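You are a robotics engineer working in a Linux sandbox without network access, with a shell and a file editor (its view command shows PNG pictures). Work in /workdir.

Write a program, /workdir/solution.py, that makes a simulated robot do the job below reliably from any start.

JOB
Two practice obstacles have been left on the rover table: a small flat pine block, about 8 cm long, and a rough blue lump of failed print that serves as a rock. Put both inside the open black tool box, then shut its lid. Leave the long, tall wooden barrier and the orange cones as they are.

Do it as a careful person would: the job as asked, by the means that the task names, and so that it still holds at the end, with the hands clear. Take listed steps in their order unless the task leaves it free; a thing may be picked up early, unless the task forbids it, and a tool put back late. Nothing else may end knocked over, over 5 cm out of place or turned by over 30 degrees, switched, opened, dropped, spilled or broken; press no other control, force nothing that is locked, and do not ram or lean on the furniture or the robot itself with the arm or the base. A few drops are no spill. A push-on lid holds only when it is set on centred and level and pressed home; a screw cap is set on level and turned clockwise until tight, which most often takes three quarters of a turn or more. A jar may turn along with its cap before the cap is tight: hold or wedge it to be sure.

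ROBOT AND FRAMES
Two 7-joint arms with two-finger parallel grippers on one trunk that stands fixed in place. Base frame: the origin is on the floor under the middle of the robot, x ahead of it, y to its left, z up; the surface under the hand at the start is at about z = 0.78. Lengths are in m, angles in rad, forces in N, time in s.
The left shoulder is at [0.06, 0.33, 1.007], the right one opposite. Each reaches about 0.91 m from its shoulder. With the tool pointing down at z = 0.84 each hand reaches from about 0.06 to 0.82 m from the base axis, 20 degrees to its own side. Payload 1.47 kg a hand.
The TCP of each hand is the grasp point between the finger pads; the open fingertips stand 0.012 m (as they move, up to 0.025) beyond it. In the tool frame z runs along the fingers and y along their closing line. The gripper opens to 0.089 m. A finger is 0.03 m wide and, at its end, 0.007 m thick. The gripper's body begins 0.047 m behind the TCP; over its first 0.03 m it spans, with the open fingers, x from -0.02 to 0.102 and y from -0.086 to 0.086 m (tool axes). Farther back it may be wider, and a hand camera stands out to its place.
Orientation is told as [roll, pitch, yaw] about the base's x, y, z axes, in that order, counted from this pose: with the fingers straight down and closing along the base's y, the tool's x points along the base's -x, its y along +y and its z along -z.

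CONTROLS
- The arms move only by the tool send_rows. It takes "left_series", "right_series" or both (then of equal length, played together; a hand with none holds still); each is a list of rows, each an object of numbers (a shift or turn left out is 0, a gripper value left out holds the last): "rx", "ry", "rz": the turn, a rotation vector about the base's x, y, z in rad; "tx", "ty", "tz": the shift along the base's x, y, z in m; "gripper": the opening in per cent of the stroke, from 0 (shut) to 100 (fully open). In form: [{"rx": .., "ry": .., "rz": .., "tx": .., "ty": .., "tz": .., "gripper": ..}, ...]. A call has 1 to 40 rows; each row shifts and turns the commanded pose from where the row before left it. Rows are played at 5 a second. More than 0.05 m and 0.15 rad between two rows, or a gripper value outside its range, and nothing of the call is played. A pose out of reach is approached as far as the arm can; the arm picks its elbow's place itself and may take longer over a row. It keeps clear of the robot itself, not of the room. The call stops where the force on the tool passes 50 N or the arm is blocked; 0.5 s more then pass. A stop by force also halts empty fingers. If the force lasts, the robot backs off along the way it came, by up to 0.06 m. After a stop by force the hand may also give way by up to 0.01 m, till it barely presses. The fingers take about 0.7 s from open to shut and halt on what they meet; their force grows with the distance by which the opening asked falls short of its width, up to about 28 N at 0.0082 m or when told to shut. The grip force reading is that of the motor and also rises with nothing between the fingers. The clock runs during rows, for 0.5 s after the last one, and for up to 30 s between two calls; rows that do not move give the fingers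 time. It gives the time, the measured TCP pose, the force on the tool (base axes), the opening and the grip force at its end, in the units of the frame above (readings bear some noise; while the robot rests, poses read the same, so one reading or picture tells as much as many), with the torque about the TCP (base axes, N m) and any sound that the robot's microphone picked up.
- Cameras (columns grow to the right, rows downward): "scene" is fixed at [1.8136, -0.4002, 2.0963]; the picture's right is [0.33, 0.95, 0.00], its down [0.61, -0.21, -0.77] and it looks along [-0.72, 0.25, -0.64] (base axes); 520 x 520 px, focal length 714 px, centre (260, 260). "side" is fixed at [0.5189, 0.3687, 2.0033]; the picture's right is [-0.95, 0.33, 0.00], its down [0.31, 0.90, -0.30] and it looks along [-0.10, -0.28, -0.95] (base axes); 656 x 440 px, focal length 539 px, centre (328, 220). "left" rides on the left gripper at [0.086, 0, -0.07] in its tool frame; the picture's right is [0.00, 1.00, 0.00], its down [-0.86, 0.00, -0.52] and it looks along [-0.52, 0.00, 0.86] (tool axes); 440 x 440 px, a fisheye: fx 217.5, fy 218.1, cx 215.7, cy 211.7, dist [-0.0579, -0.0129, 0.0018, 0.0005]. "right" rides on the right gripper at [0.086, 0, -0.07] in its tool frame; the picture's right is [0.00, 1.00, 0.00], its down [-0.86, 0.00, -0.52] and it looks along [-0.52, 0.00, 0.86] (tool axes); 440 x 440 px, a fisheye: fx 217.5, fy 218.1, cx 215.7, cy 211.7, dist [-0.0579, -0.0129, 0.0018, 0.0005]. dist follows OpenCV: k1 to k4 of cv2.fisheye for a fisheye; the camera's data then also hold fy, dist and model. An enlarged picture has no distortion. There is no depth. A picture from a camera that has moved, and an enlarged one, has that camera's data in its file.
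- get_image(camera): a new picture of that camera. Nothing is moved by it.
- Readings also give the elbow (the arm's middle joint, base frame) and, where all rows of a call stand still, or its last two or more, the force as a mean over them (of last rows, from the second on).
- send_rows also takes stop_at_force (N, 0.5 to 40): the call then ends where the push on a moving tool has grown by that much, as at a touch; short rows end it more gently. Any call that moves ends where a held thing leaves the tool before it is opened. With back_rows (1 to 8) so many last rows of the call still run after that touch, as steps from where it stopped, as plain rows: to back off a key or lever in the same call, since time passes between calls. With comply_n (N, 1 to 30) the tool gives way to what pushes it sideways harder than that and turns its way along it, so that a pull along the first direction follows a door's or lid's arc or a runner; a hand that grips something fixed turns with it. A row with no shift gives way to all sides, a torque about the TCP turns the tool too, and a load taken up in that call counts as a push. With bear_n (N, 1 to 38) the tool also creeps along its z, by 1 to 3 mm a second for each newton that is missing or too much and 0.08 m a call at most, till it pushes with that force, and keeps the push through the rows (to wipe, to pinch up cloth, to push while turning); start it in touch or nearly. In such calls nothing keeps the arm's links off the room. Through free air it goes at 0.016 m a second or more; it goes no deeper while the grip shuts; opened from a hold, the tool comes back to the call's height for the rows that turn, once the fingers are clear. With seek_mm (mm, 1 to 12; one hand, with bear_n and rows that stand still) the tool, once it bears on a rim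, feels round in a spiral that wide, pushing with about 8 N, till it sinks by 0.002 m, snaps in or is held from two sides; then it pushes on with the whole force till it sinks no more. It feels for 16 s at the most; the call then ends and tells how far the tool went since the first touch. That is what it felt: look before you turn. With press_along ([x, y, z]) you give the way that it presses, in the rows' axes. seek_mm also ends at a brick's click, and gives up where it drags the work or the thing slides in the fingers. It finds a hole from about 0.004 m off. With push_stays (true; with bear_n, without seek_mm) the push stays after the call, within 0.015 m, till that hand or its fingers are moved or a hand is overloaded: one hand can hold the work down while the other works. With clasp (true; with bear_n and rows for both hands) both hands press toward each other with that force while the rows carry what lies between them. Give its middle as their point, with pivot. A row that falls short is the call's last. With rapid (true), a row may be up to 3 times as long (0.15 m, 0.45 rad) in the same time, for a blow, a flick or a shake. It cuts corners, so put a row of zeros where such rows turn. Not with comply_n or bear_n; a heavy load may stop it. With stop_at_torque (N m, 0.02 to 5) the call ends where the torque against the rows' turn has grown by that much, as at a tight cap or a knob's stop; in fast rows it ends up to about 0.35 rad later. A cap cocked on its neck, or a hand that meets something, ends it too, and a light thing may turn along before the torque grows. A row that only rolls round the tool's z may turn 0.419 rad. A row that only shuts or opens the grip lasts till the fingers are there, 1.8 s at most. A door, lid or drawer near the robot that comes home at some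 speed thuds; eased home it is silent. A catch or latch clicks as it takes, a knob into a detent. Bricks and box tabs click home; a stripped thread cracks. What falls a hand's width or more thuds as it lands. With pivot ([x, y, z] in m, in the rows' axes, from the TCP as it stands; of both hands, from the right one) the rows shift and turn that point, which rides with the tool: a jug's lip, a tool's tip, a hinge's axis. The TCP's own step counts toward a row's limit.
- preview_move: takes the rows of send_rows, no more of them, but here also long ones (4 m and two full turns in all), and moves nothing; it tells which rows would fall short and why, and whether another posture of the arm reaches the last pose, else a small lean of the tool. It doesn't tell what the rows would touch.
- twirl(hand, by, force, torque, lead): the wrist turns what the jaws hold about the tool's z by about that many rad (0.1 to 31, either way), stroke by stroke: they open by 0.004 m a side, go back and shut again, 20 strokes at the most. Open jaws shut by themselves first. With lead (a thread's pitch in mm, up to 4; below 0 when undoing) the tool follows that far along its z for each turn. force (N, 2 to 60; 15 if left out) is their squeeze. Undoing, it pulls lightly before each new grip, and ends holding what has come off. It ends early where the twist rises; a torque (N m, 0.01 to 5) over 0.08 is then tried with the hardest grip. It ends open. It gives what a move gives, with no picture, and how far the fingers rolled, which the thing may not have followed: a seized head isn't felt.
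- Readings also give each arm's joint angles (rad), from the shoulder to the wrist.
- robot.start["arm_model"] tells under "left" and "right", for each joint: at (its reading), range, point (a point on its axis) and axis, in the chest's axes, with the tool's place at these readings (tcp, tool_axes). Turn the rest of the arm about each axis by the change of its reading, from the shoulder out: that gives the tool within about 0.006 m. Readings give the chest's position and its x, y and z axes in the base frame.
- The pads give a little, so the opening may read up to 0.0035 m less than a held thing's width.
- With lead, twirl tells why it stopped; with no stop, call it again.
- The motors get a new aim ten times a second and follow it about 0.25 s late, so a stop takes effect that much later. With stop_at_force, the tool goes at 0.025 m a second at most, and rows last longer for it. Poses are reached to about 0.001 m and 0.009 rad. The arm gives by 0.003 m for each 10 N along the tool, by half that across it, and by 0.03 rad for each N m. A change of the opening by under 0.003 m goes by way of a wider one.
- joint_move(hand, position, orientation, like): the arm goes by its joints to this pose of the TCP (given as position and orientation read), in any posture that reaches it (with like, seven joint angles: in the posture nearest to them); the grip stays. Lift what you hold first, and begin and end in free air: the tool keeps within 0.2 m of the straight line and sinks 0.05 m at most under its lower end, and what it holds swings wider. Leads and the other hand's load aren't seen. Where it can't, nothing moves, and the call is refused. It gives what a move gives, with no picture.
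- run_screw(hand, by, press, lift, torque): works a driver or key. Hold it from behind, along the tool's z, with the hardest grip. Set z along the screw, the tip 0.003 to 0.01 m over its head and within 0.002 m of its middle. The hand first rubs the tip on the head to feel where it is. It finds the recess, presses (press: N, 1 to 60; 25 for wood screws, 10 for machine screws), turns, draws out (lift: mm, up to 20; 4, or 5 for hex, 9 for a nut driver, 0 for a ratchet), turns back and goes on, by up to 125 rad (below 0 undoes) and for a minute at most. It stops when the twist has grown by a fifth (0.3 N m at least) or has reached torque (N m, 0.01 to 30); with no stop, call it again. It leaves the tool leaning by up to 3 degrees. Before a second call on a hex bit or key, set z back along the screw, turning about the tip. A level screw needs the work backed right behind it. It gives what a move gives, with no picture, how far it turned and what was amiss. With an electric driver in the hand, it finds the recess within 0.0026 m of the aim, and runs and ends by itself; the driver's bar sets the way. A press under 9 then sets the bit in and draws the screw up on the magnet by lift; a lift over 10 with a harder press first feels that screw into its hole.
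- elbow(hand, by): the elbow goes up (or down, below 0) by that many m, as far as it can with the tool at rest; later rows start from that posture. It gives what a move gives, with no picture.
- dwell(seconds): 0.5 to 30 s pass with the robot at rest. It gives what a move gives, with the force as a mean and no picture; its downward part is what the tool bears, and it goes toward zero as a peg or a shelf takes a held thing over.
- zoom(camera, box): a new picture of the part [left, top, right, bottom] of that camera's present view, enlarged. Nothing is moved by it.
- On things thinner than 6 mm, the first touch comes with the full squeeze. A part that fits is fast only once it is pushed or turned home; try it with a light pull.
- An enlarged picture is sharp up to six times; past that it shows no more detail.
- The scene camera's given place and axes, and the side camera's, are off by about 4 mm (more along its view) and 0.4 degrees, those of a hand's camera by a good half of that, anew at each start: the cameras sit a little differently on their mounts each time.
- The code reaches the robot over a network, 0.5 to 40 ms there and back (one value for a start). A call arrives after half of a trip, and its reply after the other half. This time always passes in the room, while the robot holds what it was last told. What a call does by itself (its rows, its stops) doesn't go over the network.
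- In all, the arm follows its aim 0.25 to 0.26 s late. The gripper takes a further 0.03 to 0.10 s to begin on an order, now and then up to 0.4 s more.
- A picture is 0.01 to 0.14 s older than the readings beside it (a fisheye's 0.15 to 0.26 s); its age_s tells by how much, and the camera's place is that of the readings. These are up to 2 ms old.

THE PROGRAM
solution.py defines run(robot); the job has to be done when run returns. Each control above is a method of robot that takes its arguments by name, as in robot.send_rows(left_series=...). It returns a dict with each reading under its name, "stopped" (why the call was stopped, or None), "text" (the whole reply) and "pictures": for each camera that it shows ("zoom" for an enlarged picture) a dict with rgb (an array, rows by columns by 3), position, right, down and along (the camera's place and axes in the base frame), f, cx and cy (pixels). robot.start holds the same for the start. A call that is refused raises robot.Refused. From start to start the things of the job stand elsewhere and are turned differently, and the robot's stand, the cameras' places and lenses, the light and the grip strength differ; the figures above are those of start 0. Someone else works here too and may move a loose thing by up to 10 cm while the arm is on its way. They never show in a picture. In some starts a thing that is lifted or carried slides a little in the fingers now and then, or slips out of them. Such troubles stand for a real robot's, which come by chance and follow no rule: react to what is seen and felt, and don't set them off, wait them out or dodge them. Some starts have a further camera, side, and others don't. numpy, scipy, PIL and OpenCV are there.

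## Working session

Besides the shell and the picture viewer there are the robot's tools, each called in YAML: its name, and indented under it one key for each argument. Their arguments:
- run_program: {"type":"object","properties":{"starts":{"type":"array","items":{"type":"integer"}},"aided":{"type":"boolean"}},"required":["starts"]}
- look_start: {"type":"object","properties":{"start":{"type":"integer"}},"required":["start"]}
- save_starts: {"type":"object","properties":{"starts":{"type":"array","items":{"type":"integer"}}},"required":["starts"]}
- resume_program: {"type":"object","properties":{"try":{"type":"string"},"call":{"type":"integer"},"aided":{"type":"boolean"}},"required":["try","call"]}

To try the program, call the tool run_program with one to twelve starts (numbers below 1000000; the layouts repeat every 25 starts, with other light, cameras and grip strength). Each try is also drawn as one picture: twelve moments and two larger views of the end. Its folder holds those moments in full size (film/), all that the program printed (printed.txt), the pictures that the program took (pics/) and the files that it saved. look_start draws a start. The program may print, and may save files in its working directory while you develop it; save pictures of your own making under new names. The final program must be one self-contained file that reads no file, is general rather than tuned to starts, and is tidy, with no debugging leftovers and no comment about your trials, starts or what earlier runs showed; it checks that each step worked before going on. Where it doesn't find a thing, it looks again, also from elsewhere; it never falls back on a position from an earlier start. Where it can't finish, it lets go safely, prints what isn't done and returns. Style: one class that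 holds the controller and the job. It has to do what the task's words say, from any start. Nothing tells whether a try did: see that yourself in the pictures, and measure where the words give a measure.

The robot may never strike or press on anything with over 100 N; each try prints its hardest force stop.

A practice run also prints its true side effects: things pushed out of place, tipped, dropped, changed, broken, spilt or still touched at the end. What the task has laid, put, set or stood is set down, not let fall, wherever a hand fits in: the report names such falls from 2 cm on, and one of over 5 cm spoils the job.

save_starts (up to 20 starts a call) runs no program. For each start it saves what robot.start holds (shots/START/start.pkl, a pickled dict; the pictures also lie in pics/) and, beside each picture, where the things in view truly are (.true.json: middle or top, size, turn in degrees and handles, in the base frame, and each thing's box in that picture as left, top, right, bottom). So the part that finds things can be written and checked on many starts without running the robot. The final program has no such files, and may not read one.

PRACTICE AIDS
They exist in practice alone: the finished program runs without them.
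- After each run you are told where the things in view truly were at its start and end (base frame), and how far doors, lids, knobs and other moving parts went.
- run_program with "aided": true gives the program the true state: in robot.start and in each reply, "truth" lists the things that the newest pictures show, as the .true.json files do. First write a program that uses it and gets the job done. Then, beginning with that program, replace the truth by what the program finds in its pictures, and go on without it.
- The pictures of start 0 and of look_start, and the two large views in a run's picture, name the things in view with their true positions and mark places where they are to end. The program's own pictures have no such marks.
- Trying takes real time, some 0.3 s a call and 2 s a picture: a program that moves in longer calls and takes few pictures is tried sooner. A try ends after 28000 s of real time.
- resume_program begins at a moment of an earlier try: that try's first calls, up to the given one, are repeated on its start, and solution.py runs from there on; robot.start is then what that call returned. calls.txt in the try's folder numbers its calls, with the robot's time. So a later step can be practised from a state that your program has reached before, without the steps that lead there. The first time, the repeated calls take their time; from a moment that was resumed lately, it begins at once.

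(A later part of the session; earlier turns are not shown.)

```bash
cd /workdir/dev; cat p_see.py; cat p_job.py
```

```text
    # ------------------------------------------------------------------ seeing

    def view(self, camera, picture):
        """A picture with its colours balanced on the table and the arms' spheres as they stand."""
        bodies = [self.body(hand, self.joints(hand)[None], self.state[hand + "_width"]) for hand in HANDS]
        spheres = np.concatenate([np.column_stack([centres[0], radii]) for centres, radii, _, _ in bodies])
        spheres[:, :3] -= picture["position"]
        spheres = spheres[np.linalg.norm(spheres[:, :3], axis=1) > spheres[:, 3] + 0.025]
        view = dict(picture, camera=camera, spheres=spheres, rgb=picture["rgb"].astype(np.float32))
        colours, seen = self.sample(view, self.grid((0.28, 1.1), (-0.6, 0.6), TABLE_Z, 0.02))
        colours = colours[seen]
        colours = colours[np.ptp(colours, axis=1) < 0.35 * colours.max(1)]
        if len(colours) > 20:
            view["rgb"] *= 200 / np.median(colours[colours.sum(1) >= np.median(colours.sum(1))], axis=0)
        return view

    def look(self, cameras):
        self.act("dwell", seconds=0.5)
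        return [self.view(camera, self.robot.get_image(camera=camera)["pictures"][camera]) for camera in cameras]

    @staticmethod
    def grid(x_range, y_range, z, cell):
        x, y = np.meshgrid(np.arange(*x_range, cell), np.arange(*y_range, cell), indexing="ij")
        return np.stack([x, y, np.full_like(x, z)], -1)

    @staticmethod
    def project(view, points):
        rays = points - view["position"]
        flat, depth = np.stack([rays @ view["right"], rays @ view["down"]], -1), rays @ view["along"]
        if view.get("model") == "fisheye":
            spread = np.linalg.norm(flat, axis=-1) + 1e-9
            angle = np.arctan2(spread, depth)
            bent = angle * np.polyval([*view["dist"][::-1], 1], angle ** 2)
            scale = np.where(angle < 1.05, bent, 9) / spread
        else:
            scale = 1 / np.maximum(depth, 1e-3)
        return flat * scale[..., None] * [view["f"], view.get("fy", view["f"])] + [view["cx"] - 0.5, view["cy"] - 0.5]

    def in_sight(self, view, points):
        """Which points lie in the picture and behind no part of the arms."""
        pixels = self.project(view, points)
        seen = ((pixels > 3) & (pixels < np.array(view["rgb"].shape[1::-1]) - 4)).all(-1)
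        rays = points - view["position"]
        length = np.linalg.norm(rays, axis=-1)
        for *centre, radius in view["spheres"]:
            along = rays @ centre / length
            seen &= (along < 0) | (along > length) | (np.dot(centre, centre) - along ** 2 > radius ** 2)
        return seen

    def sample(self, view, points):
        """The colours at which a view shows a grid of points, and where it shows them at all."""
        pixels = self.project(view, points).astype(np.float32)
        return cv2.remap(view["rgb"], pixels, None, cv2.INTER_LINEAR), self.in_sight(view, points)

    @staticmethod
    def coloured(name, colours):
        red, green, blue = np.moveaxis(colours, -1, 0)
        if name == "blue lump":
            return (blue - red > 0.22 * (blue + red + 30)) & (blue > 1.15 * green)
        return (red - blue > 0.095 * (red + blue + 40)) & (green > 0.68 * red) & (green < 1.02 * red) & (red > 60)

    def find_border(self, views):
        """The x at which the table's wooden near border ends."""
        points = self.grid((0.08, 0.4), (-0.5, 0.5), TABLE_Z, 0.003)
        edges = []
        for view in views:
            colours, seen = self.sample(view, points)
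            enough = seen.sum(1) > 40
            wooden = enough & ((self.coloured("pine block", colours) & seen).sum(1) > 0.5 * seen.sum(1))
            if wooden.any() and view["position"][0] > 0.15:
                edges.append(points[wooden, 0, 0].max())
        if edges:
            self.border = float(np.median(edges))
        return bool(edges)

    def box_hulls(self, box, lid):
        """The corners of the tub and of the lid, each a convex body, in the base frame."""
        angles = np.radians([quarter + step for quarter in (0, 90, 180, 270) for step in (1, 30, 60, 89)])
        circle = np.column_stack([np.cos(angles), np.sin(angles)])
        tub, cover = (np.concatenate([np.column_stack([np.sign(circle) * [x - r, y - r] + r * circle, np.full(16, z)])
                                      for x, y, r, z in rings]) for rings in (TUB_RINGS, LID_RINGS))
        cover = HINGE + (cover - HINGE * [0, 1, 0]) @ self.turn([1, 0, 0], lid).T
        return [hull @ self.turn(UP, box[2]).T + [box[0], box[1], 0] for hull in (tub, cover)]

    def flatten(self, view, hulls):
        """A pinhole projection from a view's place that is aimed at the box."""
        ahead = self.unit(np.concatenate(hulls).mean(0) - view["position"])
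        across = self.unit(np.cross([0.1, 0, 1], ahead))
        axes = np.column_stack([across, np.cross(ahead, across), ahead])

        def flat(points):
            rays = (points - view["position"]) @ axes
            return (rays[..., :2] / np.maximum(rays[..., 2:], 0.01)).astype(np.float32)
        return flat

    @staticmethod
    def outside(corners, points):
        """How far plane points lie outside the convex hull of the corners."""
        ring = cv2.convexHull(corners)[:, 0]
        sides = np.roll(ring, -1, 0) - ring
        normals = np.column_stack([sides[:, 1], -sides[:, 0]]) / np.linalg.norm(sides, axis=1, keepdims=True)
        return (points @ normals.T - (ring * normals).sum(1)).max(-1)

    def guess_box(self, views):
        """The place and turn at which the box's sections best fill what is dark in every view."""
        cell, heights = 0.01, (0.8, 0.89, 0.98, 1.07)
        local = self.grid((-0.36, 0.365), (-0.36, 0.365), 0, cell)
        yaws = np.radians(np.arange(0, 360, 5))
        scores = 0
        for z in heights:
            points = self.grid((0.2, 1.25), (-0.8, 0.8), z, cell)
            bright, witnesses = 0, 0
            for view in views:
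                colours, seen = self.sample(view, points)
                bright, witnesses = bright + (seen & (colours.max(-1) > 120)), witnesses + seen
            solid = np.where(bright > 0, -1, np.minimum(witnesses, 2) / 2).astype(np.float32)
            layer = []
            for yaw in yaws:
                section = local @ self.turn(UP, yaw) + z * UP
                distance = np.minimum(self.slab_distance(section, [0, 0, 0.5], [0.195, 0.098, RIM_Z - 0.5]),
                                      self.slab_distance((section - HINGE) @ self.turn([1, 0, 0], self.lid),
                                                         [0, 0.106, 0.027], [0.195, 0.1, 0.027]))
                kernel = (distance < 0) - 0.25 * ((distance > 0.015) & (distance < 0.045))
                layer.append(cv2.filter2D(solid, -1, kernel.astype(np.float32), borderType=cv2.BORDER_CONSTANT))
            scores = scores + np.array(layer)
        turn, row, column = np.unravel_index(scores.argmax(), scores.shape)
        return np.array([*points[row, column, :2], yaws[turn]])

    def outline_edges(self, view, state, shift, reach):
        """Match the box's outline in a view to dark-to-bright edges within reach (m) of it.

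        Returns the outline's points as weights on the hulls' corners, the edges' pixels,
        their normals, and how many points were in sight.
        """
        hulls = self.box_hulls(state[:3], state[3])
        corners, flat = np.concatenate(hulls), self.flatten(view, hulls)
        weights, onward = [], []
        for own, other, offset in ((hulls[0], hulls[1], 0), (hulls[1], hulls[0], len(hulls[0]))):
            ring = np.eye(len(corners))[cv2.convexHull(flat(own), returnPoints=False)[:, 0] + offset]
            for first, last in zip(ring, np.roll(ring, -1, 0)):
                count = int(np.linalg.norm((last - first) @ corners) / 0.008 + 0.6)
                mixed = first + np.outer((np.arange(count) + 0.5) / max(count, 1), last - first)
                mixed = mixed[self.outside(flat(other), flat(mixed @ corners)) > 0.006]
                weights += list(mixed)
                onward += [0.01 * (last - first)] * len(mixed)
        seen = self.in_sight(view, np.array(weights) @ corners)
        weights, onward = np.array(weights)[seen], np.array(onward)[seen]
        pixels = self.project(view, weights @ corners)
        normals = self.unit(self.project(view, (weights + onward) @ corners) - pixels)[:, ::-1] * [1, -1]
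        span = 3 + np.ceil(reach * view["f"] / np.linalg.norm(corners.mean(0) - view["position"]))
        steps = np.arange(-span, span + 0.1, 0.5)
        lines = (pixels + shift * view["f"])[:, None] + normals[:, None] * steps[:, None]
        grey = map_coordinates(view["rgb"].mean(2), [lines[..., 1], lines[..., 0]], order=1, mode="nearest")
        rise = (grey[:, 4:] - grey[:, :-4]) * (grey[:, :-4] < 125)
        peak = rise[:, 2:-2].argmax(1)[:, None] + np.arange(5)
        near = np.take_along_axis(rise, peak, 1)
        share = np.maximum(near - 0.5 * near[:, 2:3], 0) + 1e-9
        offsets = (steps[2:-2][peak] * share).sum(1) / share.sum(1)
        sharp = near[:, 2] > 30
        edges = pixels + shift * view["f"] + normals * offsets[:, None]
        return weights[sharp], edges[sharp], normals[sharp], len(weights)

    def fit_box(self, views, box, lid):
        """Refine the box's place, turn and lid angle, and each camera's aim, on the outline."""
        known = np.concatenate([self.aims.get(view["camera"], np.zeros(2)) for view in views])
        doubt = np.repeat([0.001 if view["camera"] in self.aims else 0.003 if view["camera"] in HANDS else 0.008
                           for view in views], 2)
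        state = np.concatenate([box, [lid], known])
        trust = np.concatenate([[10, 10, 5, 20], 1 / doubt])
        for reach in (0.025, 0.018, 0.012, 0.006, 0.003, 0.002):
            if reach < 0.005 and abs(state[3] - LID_OPEN) < 0.05:
                state[3], trust[3] = LID_OPEN, 1e5
            found = [self.outline_edges(view, state, shift, reach) for view, shift in zip(views, state[4:].reshape(-1, 2))]

            def misfit(values):
                corners = np.concatenate(self.box_hulls(values[:3], values[3]))
                return np.concatenate([((self.project(view, weights @ corners) + shift * view["f"] - edges) * normals).sum(1)
                                       for view, shift, (weights, edges, normals, _) in zip(views, values[4:].reshape(-1, 2), found)])
            for _ in range(3):
                error = misfit(state)
                slopes = np.column_stack([misfit(state + 1e-5 * step) - error for step in np.eye(len(state))]) / 1e-5
                weight = 0.5 / np.sqrt(1 + (error / (0.5 + 100 * reach)) ** 2)
                pull = np.concatenate([np.zeros(4), state[4:] - known])
                state = state - np.linalg.lstsq(np.concatenate([slopes * weight[:, None], np.diag(trust)]),
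                                                np.concatenate([error * weight, pull * trust]), rcond=None)[0]
        matched = np.sum(np.abs(misfit(state)) < 1.2) / max(sum(entry[3] for entry in found), 100)
        return state[:3], state[3], state[4:].reshape(-1, 2), matched

    def find_box(self, views):
        """Update the box's place from these views; False if its outline is not matched."""
        fits = [self.fit_box(views, self.box, self.lid)] if self.box is not None else []
        if not fits or fits[0][3] < 0.6:
            fits.append(self.fit_box(views, self.guess_box(views), self.lid))
        box, lid, aims, matched = max(fits, key=lambda fit: fit[3])
        print("box", box.round(4), round(np.degrees(lid), 1), round(matched, 2))  # DEBUG
        if matched < 0.4:
            return False
        self.box, self.lid = box, lid
        self.aims.update({view["camera"]: aim for view, aim in zip(views, aims) if view["camera"] not in HANDS})
        return True

    def sightings(self, name, view, x_range, y_range, cell, floor=TABLE_Z):
        """Patches of the thing's colour and about its size that a view shows lying on the table."""
        size = np.array(SIZES[name])
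        points = self.grid(x_range, y_range, floor + SEEN_HEIGHT[name], cell)
        colours, seen = self.sample(view, points)
        rays = view["position"] - points
        at_border = points[..., 0] + rays[..., 0] * (BORDER_Z - points[..., 2]) / rays[..., 2]
        seen &= np.minimum(at_border, points[..., 0]) > self.border + 0.005
        mask = (self.coloured(name, colours) & seen).astype(np.uint8)
        mask = cv2.morphologyEx(cv2.morphologyEx(mask, cv2.MORPH_CLOSE, np.ones((3, 3))), cv2.MORPH_OPEN, np.ones((3, 3)))
        found = []
        for contour in cv2.findContours(mask, cv2.RETR_EXTERNAL, cv2.CHAIN_APPROX_NONE)[0]:
            (column, row), sides, angle = cv2.minAreaRect(contour)
            centre = points[0, 0] + [row * cell, column * cell, 0]
            yaw = np.radians((90 if sides[0] > sides[1] else 0) - angle)
            sight = self.unit(view["position"] - centre)
            smear = np.abs(sight @ self.turn(UP, yaw))[:2] / sight[2] * 2 * SEEN_HEIGHT[name]
            extent = (np.sort(sides)[::-1] + 1) * cell - smear
            doubt = np.abs(extent / size[:2] - 1).max()
            if doubt < 0.7 and cv2.contourArea(contour) > 0.55 * sides[0] * sides[1]:
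                found.append({"centre": centre, "yaw": yaw, "extent": extent, "doubt": doubt, "camera": view["camera"],
                              "range": np.linalg.norm(view["position"] - centre)})
        return found

    def find_thing(self, name, views):
        """Search the whole table; the place on which the views agree best wins."""
        found = [entry for view in views
                 for entry in self.sightings(name, view, (self.border, self.border + 0.9), (-0.72, 0.72), 0.003)]
        votes = [sum(max(0.6 - other["doubt"], 0) for other in found
                     if np.linalg.norm(other["centre"] - entry["centre"]) < 0.04) - entry["doubt"] * 0.3
                 for entry in found]
        if not found or max(votes) < 0.2:
            return False
        best = found[int(np.argmax(votes))]
        self.things[name] = {"centre": best["centre"], "yaw": best["yaw"], "size": np.array(SIZES[name])}
        return True

    def look_closely(self, hand, name, floor=TABLE_Z):
        """Measure a thing from the hand above it; returns how far it lies from where it was thought."""
        thing = self.things[name]
        x, y, _ = thing["centre"]
        found = self.sightings(name, self.look([hand])[0], (x - 0.16, x + 0.16), (y - 0.16, y + 0.16), 0.001, floor)
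        print("close", name, [(f["centre"].round(4), round(np.degrees(f["yaw"])), f["extent"].round(3)) for f in found])  # DEBUG
        if not found:
            del self.things[name]
            return np.inf
        best = min(found, key=lambda entry: entry["doubt"])
        turned = (best["yaw"] - thing["yaw"] + np.pi / 2) % np.pi - np.pi / 2
        moved = np.linalg.norm(best["centre"][:2] - (x, y)) + 0.06 * abs(turned)
        thing.update(centre=best["centre"], yaw=thing["yaw"] + turned)
        return moved

    # ------------------------------------------------------------------ moving

    def act(self, control, **arguments):
        """Call a control and keep its readings; returns why it was stopped, if it was."""
        reply = getattr(self.robot, control)(**arguments)
        self.state.update(reply)
        if reply["stopped"] or reply.get("heard"): print("  !", reply["time"], control, reply["stopped"], reply.get("heard"))  # DEBUG
        return reply["stopped"]

    def grip(self, hand, width):
        self.act("send_rows", **{hand + "_series": [{"gripper": float(np.clip(100 * width / STROKE, 0, 100))}]})

    def glide(self, hand, places, tools, step=0.02, **options):
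        """Take the TCP through the poses on straight lines; False if something stopped it."""
        place, tool = self.pose(hand)
        rows = []
        for next_place, next_tool in zip(places, tools):
            shift, twist = next_place - place, Rotation.from_matrix(next_tool @ tool.T).as_rotvec()
            count = 1 + int(max(np.linalg.norm(shift) / step, np.linalg.norm(twist) / (5 * step)))
            rows += [dict(zip(("tx", "ty", "tz", "rx", "ry", "rz"), map(float, np.append(shift, twist) / count)))] * count
            place, tool = next_place, next_tool
        return not any(self.act("send_rows", **{hand + "_series": rows[first:first + 40]}, **options)
                       for first in range(0, len(rows), 40))

    def travel(self, hand, goal, load=()):
        """Go to a posture by a free route, in legs short enough to stay on it."""
        route = self.plan_route(hand, goal, load)
        if route is None:
            return False
        print("route", hand, len(route), np.round(goal, 2))  # DEBUG
        for corner in route:
            start = self.joints(hand)
            count = 1 + int(np.abs((corner - start) / [0.6, 0.5, 0.6, 0.6, 0.7, 0.7, 1.5]).max())
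            for posture in np.linspace(start, corner, count + 1)[1:]:
                place, tool, _ = self.forward(hand, posture[None])
                orientation = Rotation.from_matrix(tool[0] @ TOOL_DOWN).as_euler("xyz")
                try:
                    stopped = self.act("joint_move", hand=hand, position=place[0].tolist(),
                                       orientation=orientation.tolist(), like=posture.tolist())
                except self.robot.Refused as refusal:
                    print("refused", refusal)  # DEBUG
                    return False
                if np.abs(self.joints(hand) - posture).max() > 0.05: print("  off", (self.joints(hand) - posture).round(2))  # DEBUG
                if stopped or np.abs(self.joints(hand) - posture).max() > 0.25 or (len(load) and not self.holds(hand)):
                    return False
        return True

    def holds(self, hand):
        return self.state[hand + "_width"] > 0.01

    def park(self, hand):
        """Take an arm to its own side, from where its camera looks at the box."""
        side = HANDS[hand]
        rest, _ = self.inverse(hand, np.array([[-0.8, -0.5, 0, 1.8, 0, 1.8, 1.0]]), np.array([[0.3, 0.58 * side, 1.2]]),
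                               (self.turn(UP, -side) @ TOOL_DOWN)[None], 30)
        return np.abs(self.joints(hand) - rest[0]).max() < 0.15 or any(self.travel(hand, rest[0]) for _ in range(2))

    def refresh(self, plan):
        """Set a planned stroke on the latest measurements."""
        places, tools = plan["poses"](plan["params"][None])
        plan.update(places=places[0], tools=tools[0])
        return places[0], tools[0]

    # ------------------------------------------------------------------ the job

    def pick_up(self, name, grasp):
        hand = grasp["hand"]
        self.grip(hand, grasp["opening"])
        if not self.travel(hand, grasp["track"][-1]) or self.look_closely(hand, name) > 0.03:
            return False
        places, tools = self.refresh(grasp)
        if self.glide(hand, places[2:][::-1], tools[2:], stop_at_force=6) and self.look_closely(hand, name) < 0.015:
            places, tools = self.refresh(grasp)
            self.glide(hand, places[1::-1], tools[:2], step=0.004, stop_at_force=4)
            print("at grasp", (self.pose(hand)[0] - places[0]).round(4))  # DEBUG
            if self.pose(hand)[0][2] < places[0, 2] + 0.006:
                self.grip(hand, 0)
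                print("width", self.state[hand + "_width"], self.state[hand + "_force"])  # DEBUG
                if not self.holds(hand):
                    self.grip(hand, grasp["opening"])
        self.glide(hand, places[places[:, 2] > self.pose(hand)[0][2] + 0.005], tools, step=0.012)
        print("lifted", self.state[hand + "_width"], self.state[hand + "_force"])  # DEBUG
        return self.holds(hand) and self.state[hand + "_width"] < grasp["opening"] - 0.008

    def set_down(self, name, grasp, in_box):
        hand, load = grasp["hand"], self.load_of(name, grasp)
        for _ in range(4):
            plan = self.plan_set_down(name, grasp, load, in_box)
            print("set", plan["room"], plan["params"].round(2))  # DEBUG
            if not self.travel(hand, plan["track"][-1], load):
                if self.holds(hand):
                    continue
                return False
            planned = plan["places"]
            self.find_box(self.look(self.cameras))
            places, tools = self.refresh(plan)
            if np.abs(places - planned).max() > 0.01:
                continue
            if self.glide(hand, places[1:][::-1], tools[1:], stop_at_force=5):
                self.glide(hand, [places[0] - 0.008 * UP], tools[:1], step=0.002, stop_at_force=3)
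            print("at floor", (self.pose(hand)[0] - places[0]).round(4), self.state[hand + "_force"], self.state[hand + "_width"])  # DEBUG
            down = self.pose(hand)[0][2] < places[0, 2] + 0.02
            if down:
                place, tool = self.pose(hand)
                centre = place + tool @ load[:, :3].mean(0)
                along = tool @ (load[len(load) // 2 - 1, :3] - load[0, :3])
                self.things[name].update(centre=centre, yaw=np.arctan2(along[1], along[0]))
                self.grip(hand, self.state[hand + "_width"] + LET_GO)
            self.glide(hand, places[places[:, 2] > self.pose(hand)[0][2] + 0.005], tools, step=0.012)
            if down:
                self.look_closely(hand, name, FLOOR_Z if in_box else TABLE_Z)
                return True
        return False

    def stow(self, name):
        for attempt in range(8):
            if name not in self.things and not self.find_thing(name, self.look(self.cameras)):
                continue
            options = []
            for hand in HANDS:
                grasp = self.plan_grasp(hand, name)
                if grasp:
                    plan = self.plan_set_down(name, grasp, self.load_of(name, grasp), True)
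                    print(name, hand, "grasp", round(grasp["room"], 3), round(grasp["worth"], 3), grasp["params"].round(2), plan and round(plan["room"], 3))  # DEBUG
                    direct = bool(plan) and min(plan["room"], grasp["room"]) > 0.008
                    options.append((direct, grasp["worth"] + (plan["worth"] if direct else 0), hand, grasp))
            in_box, _, hand, grasp = max(options)
            self.park("left" if hand == "right" else "right")
            if self.pick_up(name, grasp):
                done = self.set_down(name, grasp, in_box)
                self.park(hand)
                if done and in_box:
                    return True
        return False

    def shut_lid(self):
        self.find_box(self.look(self.cameras))
        plans = [plan for plan in map(self.plan_lid, HANDS) if plan]
        plan = max(plans, key=lambda plan: plan["worth"])
        hand = plan["hand"]
        print("lid", hand, plan["room"], plan["params"].round(2))  # DEBUG
        self.grip(hand, HANDLE_OPENING)
        self.travel(hand, plan["track"][0])
        self.find_box(self.look(self.cameras))
        places, tools = self.refresh(plan)
        self.glide(hand, places[:2], tools[:2], step=0.005, stop_at_force=4)
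        print("at handle", (self.pose(hand)[0] - places[1]).round(4), self.state[hand + "_force"])  # DEBUG
        self.grip(hand, 0)
        print("handle", self.state[hand + "_width"], self.state[hand + "_force"], self.state[hand + "_moment"])  # DEBUG
        self.look([hand])  # DEBUG
        for index in range(2, 16, 2):
            self.glide(hand, places[index:index + 2], tools[index:index + 2], step=0.008)
            t = {t["name"]: t for t in self.robot.get_image(camera="scene").get("truth", [])}  # DEBUG
            print(index, self.state[hand + "_width"], self.state[hand + "_force"], self.state[hand + "_moment"], t.get("tool box lid", {}).get("now"))  # DEBUG
        self.grip(hand, HANDLE_OPENING)
        self.glide(hand, places[-1:], tools[-1:], step=0.012)
        self.lid = 0
        self.park(hand)
        self.find_box(self.look(self.cameras))

    def run(self):
        views = [self.view(camera, picture) for camera, picture in self.robot.start["pictures"].items()]
        self.find_border(views)
        self.find_box(views)
        spread = {hand + "_series": [{"ty": (0.28 * side - self.pose(hand)[0][1]) / 6}] * 6 for hand, side in HANDS.items()}
        self.act("send_rows", **spread)
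        for hand in HANDS:
            self.park(hand)
        self.aims = {}
        later = self.look(self.cameras)
        self.find_box(views + [view for view in later if view["camera"] in HANDS])
        for name in SIZES:
            self.find_thing(name, later)
        for name in SIZES:
            self.stow(name)
        self.shut_lid()


def run(robot):
    ToolBoxJob(robot).run()
```

```bash
cd /workdir/dev; cat common.py calib.py t_plan.py t_see.py mk.sh; cat /workdir/runs/006_start0/printed.txt | cut -c1-260 | head -80
```

```text
import pickle,json,glob,numpy as np
def load(s): return pickle.load(open(f'/workdir/shots/{s}/start.pkl','rb'))
def truth(s):
    T={}
    for f in sorted(glob.glob(f'/workdir/shots/{s}/pics/*.true.json')):
        for t in json.load(open(f))['things']: T.setdefault(t['name'],t)
    return T
from h import *; from common import *; import cv2
from scipy.ndimage import map_coordinates, gaussian_filter
from scipy.optimize import least_squares
def ring(hx,hy,r,z,y0=0):
    out=[]
    for k,(sx,sy) in enumerate(((1,1),(-1,1),(-1,-1),(1,-1))):
        for t in np.linspace(0,np.pi/2,4)+k*np.pi/2:
            out.append([sx*(hx-r)+r*np.cos(t),y0+sy*(hy-r)+r*np.sin(t),z])
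    return np.array(out)
names='bx by tx ty tz r lx ly lz ux uy uz ux2 uy2 uz2'.split()
p0=np.array([.195,.097,.2,.1,.903,.015,.2,.1,0,.197,.097,.05,.19,.09,.06])
def model(p,ang=105):
    bx,by,tx,ty,tz,r,lx,ly,lz,ux,uy,uz,ux2,uy2,uz2=p
    tub=np.r_[ring(bx,by,r,.781),ring(tx,ty,r,tz)]
    L=np.r_[ring(lx,ly,r,lz,.106),ring(ux,uy,r,uz,.106),ring(ux2,uy2,r*.6,uz2,.106)]
    a=np.radians(ang)
    return [tub,np.c_[L[:,0],-.106+L[:,1]*np.cos(a)-L[:,2]*np.sin(a),.904+L[:,1]*np.sin(a)+L[:,2]*np.cos(a)]]
def truepose(T):
    t=T['tool box']; l=T['tool box lid']; c=np.array(t['top'][:2])
    d=(c-l['centre'][:2])+(c-l['handles'][0][:2])+(c-l['pivot'][:2]); y=np.arctan2(d[1],d[0])+np.pi/2
    return np.array([*c,y])
def place(P,pose):
    c,s=np.cos(pose[2]),np.sin(pose[2]); return np.c_[pose[0]+P[:,0]*c+P[:,1]*s,pose[1]+P[:,0]*s-P[:,1]*c,P[:,2]]
def outline(c,parts,step=.008):
    mid=np.vstack(parts).mean(0)-c['position']; z=mid/np.linalg.norm(mid); x=np.cross([0,0,1.],z); x/=np.linalg.norm(x); y=np.cross(z,x)
    fl=lambda P:(lambda D:np.c_[D@x,D@y]/(D@z)[:,None]*1000)(P-c['position']).astype(np.float32)
    hs=[cv2.convexHull(fl(P),returnPoints=False)[:,0] for P in parts]; out=[]
    for k,(P,h) in enumerate(zip(parts,hs)):
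        for i,j in zip(h,np.roll(h,-1)):
            n=int(np.linalg.norm(P[i]-P[j])/step+.6)
            for t in (np.arange(n)+.5)/max(n,1):
                q=P[i]*(1-t)+P[j]*t
                if all(cv2.pointPolygonTest(fl(parts[m])[hs[m]],tuple(map(float,fl(q[None])[0])),True)<-8 for m in range(len(parts)) if m!=k): out.append((k,i,j,t))
    return out
def pts(parts,ol,dt=0): return np.array([parts[k][i]*(1-t-dt)+parts[k][j]*(t+dt) for k,i,j,t in ol])
def measure(c,parts,R):
    ol=outline(c,parts); uv=project(c,pts(parts,ol)); tg=project(c,pts(parts,ol,.01))-uv; tg/=np.linalg.norm(tg,axis=1)[:,None]; n=np.c_[tg[:,1],-tg[:,0]]
    s=np.arange(-R-2,R+2.01,.5); S=uv[:,None]+n[:,None]*s[:,None]
    g=map_coordinates(c['g'],[S[...,1],S[...,0]],order=1,cval=np.nan)
    d=g[:,4:]-g[:,:-4]; ss=s[2:-2]; ok=np.isfinite(d).all(1); d=np.nan_to_num(d)
    k=d[:,2:-2].argmax(1)+2; ii=np.arange(len(d)); w=np.stack([np.maximum(d[ii,k+o]-.5*d[ii,k],0) for o in(-2,-1,0,1,2)],1)+1e-9
    off=ss[k]+(w@np.arange(-2,3)*.5)/w.sum(1); ok&=d[ii,k]>35
    return [o for o,b in zip(ol,ok) if b],(uv+n*off[:,None])[ok],n[ok]
def rot(c,w):
    M=Rot.from_rotvec(w[:3]).as_matrix(); return dict(c,position=c['position']+w[3:],**{k:M@c[k] for k in('right','down','along')})
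if __name__=='__main__':
    V=[]
    for s in range(20):
        for n,c in load(s)['pictures'].items():
            c=dict(c,g=c['rgb'].astype(float).mean(2)); V.append([s,n,c,truepose(truth(s)),np.zeros(6)])
    p=p0.copy()
    for it,R in enumerate((8,5,3,2,2)):
        H=np.zeros((len(p),)*2); b=np.zeros(len(p)); back=[]; allr=[]
        for v in V:
            s,n,c,pose,w=v
            ol,tu,nn=measure(rot(c,w),[place(P,pose) for P in model(p)],R)
            K=np.array([[k,i,j] for k,i,j,t in ol]); tt=np.array([o[3] for o in ol])[:,None]; I=K[:,1]+32*K[:,0]; J=K[:,2]+32*K[:,0]
            def res(x):
                M=place(np.vstack(model(x[6:])),pose); return ((project(rot(c,x[:6]),M[I]*(1-tt)+M[J]*tt)-tu)*nn).sum(1)
            x=np.r_[w,p]; r=res(x); Jm=np.stack([(res(x+1e-5*e)-r)/1e-5 for e in np.eye(len(x))],1)
            W=1/(1+(r/(R/3))**2)/4; sg=np.array([.005]*3+[.004]*3)*(1 if n in('scene','side') else .55)
            A=Jm.T@(Jm*W[:,None]); g=Jm.T@(W*r); A[:6,:6]+=np.diag(1/sg**2); g[:6]+=w/sg**2
            Ai=np.linalg.inv(A[:6,:6]); H+=A[6:,6:]-A[6:,:6]@Ai@A[:6,6:]; b+=g[6:]-A[6:,:6]@Ai@g[:6]; back.append((Ai,A[:6,6:],g[:6])); allr+=list(r)
        dp=-np.linalg.solve(H+np.eye(len(p))/.003**2,b)*(it>0); p+=dp
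        for v,(Ai,B,g) in zip(V,back): v[4]=v[4]-Ai@(g+B@dp)
        print(it,np.median(np.abs(allr)).round(2),dict(zip(names,p.round(4).tolist())))
    for n in('scene','side','left','right'):
        w=np.array([v[4] for v in V if v[1]==n]); print(n,w.mean(0).round(4),w.std(0).round(4))
    pickle.dump((p,[(v[0],v[1],v[4]) for v in V]),open('calib.pkl','wb'))
import sys,time; from common import *; from calib import truepose
exec(open('p_head.py').read()+open('p_plan.py').read())
class R: pass
def mk(s):
    r=R(); r.start=load(s); j=ToolBoxJob(r); T=truth(s); j.box=truepose(T)+[0,0,np.pi]; j.border=T['pine block']['centre'][0]-.15
    for h,sg in HANDS.items():
        q,e=j.inverse(h,np.array([[-.8,-.5,0,1.8,0,1.8,1.]]),np.array([[.27,.58*sg,1.2]]),(j.turn(UP,-sg*1.0)@TOOL_DOWN)[None],40)
        j.state[h+'_joint angles']=q[0]; j.state[h+'_position']=[.27,.58*sg,1.2]
    return j
np.set_printoptions(precision=2,suppress=True,linewidth=200)
f=lambda p,sl:'   none' if p is None else f"{p['room']*1000:4.0f}/{p['worth']*1000:3.0f} {p['params'][sl]}"
if __name__=='__main__':
  for s in map(int,sys.argv[1:]):
    j=mk(s); t=time.time(); o=f'{s} {np.round(j.box[:2],2)} {np.degrees(j.box[2]-np.pi)%360:.0f}\n'
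    for h in HANDS:
        o+=f"   {h:5} pitch {f(j.plan_set_down(h,'pine block',(-.55,.55)),slice(0,6))} | flat {f(j.plan_set_down(h,'pine block',(0,0),.25),slice(4,6))} | lid {f(j.plan_lid(h),slice(0,4))}\n"
    print(o[:-1],round(time.time()-t),flush=True)
import sys,time; from common import *; from calib import truepose
exec(open('p_head.py').read()+open('p_plan.py').read()+''.join(l for l in open('p_see.py') if 'DEBUG' not in l))
class R: pass
np.set_printoptions(precision=1,suppress=True,linewidth=200)
wrap=lambda a,p=2*np.pi:(a+p/2)%p-p/2
for s in range(20):
    r=R(); r.start=load(s); T=truth(s); tp=truepose(T)+[0,0,np.pi]; o=f'{s:2}'
    for cams in (('scene','side','left','right'),('scene','left','right')):
        j=ToolBoxJob(r); t=time.time()
        V=[j.view(c,r.start['pictures'][c]) for c in cams]
        j.find_border(V); g=j.guess_box(V); b,l,a,m=j.fit_box(V,g,LID_OPEN)
        e=lambda b:np.r_[(b-tp)[:2]*1000,np.degrees(wrap(b[2]-tp[2]))]
        o+=f" | brd {(j.border-T['pine block']['centre'][0]+.15)*1000:.0f} g{e(g).round().astype(int)} f{e(b)} {np.degrees(l):.1f} m{m:.2f}"
        for n,tn in(('pine block','pine block'),('blue lump','failed print')):
            if j.find_thing(n,V): th=j.things[n]; o+=f" {np.r_[(th['centre']-T[tn]['centre'])[:2]*1000,np.degrees(wrap(th['yaw']-np.radians(T[tn]['yaw']),np.pi))].round().astype(int)}"
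            else: o+=' NONE'
    print(o,round(time.time()-t,1))
cd /workdir/dev; cat p_head.py p_plan.py p_see.py p_job.py > ../solution.py
box [0.7109 0.0537 5.4348] 105.0 0.71
route left 1 [-0.88 -0.34  0.05  1.71  0.02  1.78  1.32]
route right 1 [-0.88 -0.34  0.05  1.71  0.02  1.78  1.32]
box [0.7114 0.0541 5.4345] 105.0 0.71
pine block left grasp 0.038 0.025 [ 2.43  0.   -0.   -0.  ] 0.022
pine block right grasp 0.043 0.025 [ 1.18 -0.08 -0.   -0.  ] -0.06
route left 3 [ 1.02  0.5  -0.    1.34  0.    1.3  -2.13]
  off [-0.18  0.    0.18 -0.01  0.    0.01 -0.01]
  off [-0.06 -0.    0.08  0.   -0.02  0.    0.  ]
close pine block [(array([ 0.392 , -0.1985,  0.789 ]), 0, array([0.08 , 0.052]))]
close pine block [(array([ 0.392, -0.199,  0.789]), 0, array([0.08 , 0.054]))]
at grasp [ 0.0006 -0.0002  0.0002]
width 0.0501 [-0.6, -0.2, 0.0]
lifted 0.0501 [-0.2, 0.4, -0.2]
set 0.02225922844066191 [-0.04  0.01  3.75 -0.08  0.05  0.01  0.13]
route left 3 [-0.01  1.06  1.15  0.73 -1.03  1.69  0.4 ]
  off [ 0.01 -0.03 -0.08  0.    0.07 -0.03 -0.01]
box [0.7109 0.0533 5.4353] 105.0 0.76
  ! 72.1 send_rows stopped in row 13 (left hand): the force on the tool changed by as much as was asked; the commanded pose now lies on the row's line, as far along as the tool got None
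at floor [0.0008 0.0006 0.0031] [0.1, -0.3, 0.2] 0.0501
close pine block [(array([0.6921, 0.0865, 0.793 ]), -14, array([0.083, 0.056]))]
route left 1 [-0.88 -0.34  0.05  1.71  0.02  1.78  1.32]
blue lump left grasp 0.045 0.02 [ 2.24 -0.27  0.07 -0.  ] 0.024
blue lump right grasp 0.014 0.01 [ 2.62  0.11 -0.05 -0.16] -0.029
route left 1 [ 1.54 -1.11 -1.1   2.18 -0.74  1.85  0.76]
  off [-0.07  0.04  0.03  0.    0.03 -0.02 -0.04]
  off [-0.03  0.06 -0.    0.01  0.03 -0.04 -0.04]
close blue lump [(array([0.3429, 0.3326, 0.783 ]), -2, array([0.034, 0.03 ]))]
blue lump left grasp 0.033 0.022 [ 2.14 -0.18 -0.   -0.02] 0.023
blue lump right grasp -0.054 -0.065 [ 0.2  -0.5   0.1  -0.09] -0.031
route left 1 [ 1.66 -1.33 -1.01  2.26 -0.87  1.94  0.93]
close blue lump [(array([0.3433, 0.3327, 0.783 ]), -2, array([0.034, 0.03 ]))]
close blue lump [(array([0.3418, 0.3332, 0.783 ]), 0, array([0.037, 0.03 ]))]
at grasp [ 0.0007  0.0008 -0.0004]
width 0.03 [0.4, -0.1, 0.4]
lifted 0.03 [-0.4, 0.1, -0.5]
set 0.02271759320763507 [-0.13 -0.01  3.65 -0.03 -0.06  0.23 -0.22]
route left 3 [ 0.3   0.84  0.26  0.76 -0.19  1.81  0.14]
  off [-0.09  0.05  0.01  0.01  0.05 -0.05 -0.05]
  off [ 0.12  0.   -0.13  0.    0.01 -0.   -0.01]
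  off [ 0.03 -0.01 -0.07  0.01  0.04 -0.01 -0.02]
box [0.7109 0.0527 5.4359] 105.0 0.73
  ! 141.2 send_rows stopped in row 16 (left hand): the force on the tool changed by as much as was asked; the commanded pose now lies on the row's line, as far along as the tool got None
at floor [ 0.0009 -0.0017  0.0004] [0.6, -0.1, 1.0] 0.03
close blue lump [(array([0.6207, 0.1449, 0.787 ]), -19, array([0.039, 0.033]))]
route left 1 [-0.88 -0.34  0.05  1.71  0.02  1.78  1.32]
  off [ 0.05 -0.   -0.06  0.    0.   -0.    0.  ]
box [0.712  0.0527 5.4334] 105.0 0.72
lid left 0.02937339478459982 [-0.03  0.42 -0.09 -0.11  0.02]
route left 4 [ 1.23  0.86 -0.01  1.43 -1.49  1.88  0.7 ]
  off [-0.22 -0.    0.22  0.   -0.01  0.    0.01]
box [0.7122 0.0526 5.4332] 105.0 0.68
at handle [-0.0006  0.0003 -0.0008] [-0.1, -0.1, 0.1]
handle 0.0225 [-1.0, -0.2, 3.0] [-0.11, 0.11, 0.01]
2 0.0225 [-2.4, -2.1, 1.2] [-0.06, -0.07, 0.41] 90.9
4 0.0221 [-1.5, -0.3, -2.3] [-0.15, 0.17, 0.07] 74.4
6 0.0221 [1.3, -1.6, -2.5] [-0.04, 0.13, 0.06] 60.0
8 0.0221 [-2.0, 1.2, -8.6] [-0.31, -0.01, 0.18] 44.5
10 0.0221 [-1.8, -0.8, -9.0] [0.06, 0.23, 0.12] 31.6
12 0.0221 [-1.7, -1.6, -7.3] [-0.18, 0.17, -0.18] 16.5
  ! 189.7 send_rows None click
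14 0.0221 [1.8, -2.4, -3.8] [-0.25, 0.22, -0.11] 0.4
route left 1 [-0.88 -0.34  0.05  1.71  0.02  1.78  1.32]
  off [ 0.18 -0.01 -0.18  0.01  0.01 -0.01 -0.  ]
box [0.7151 0.0561 5.4249] -0.5 0.71
```

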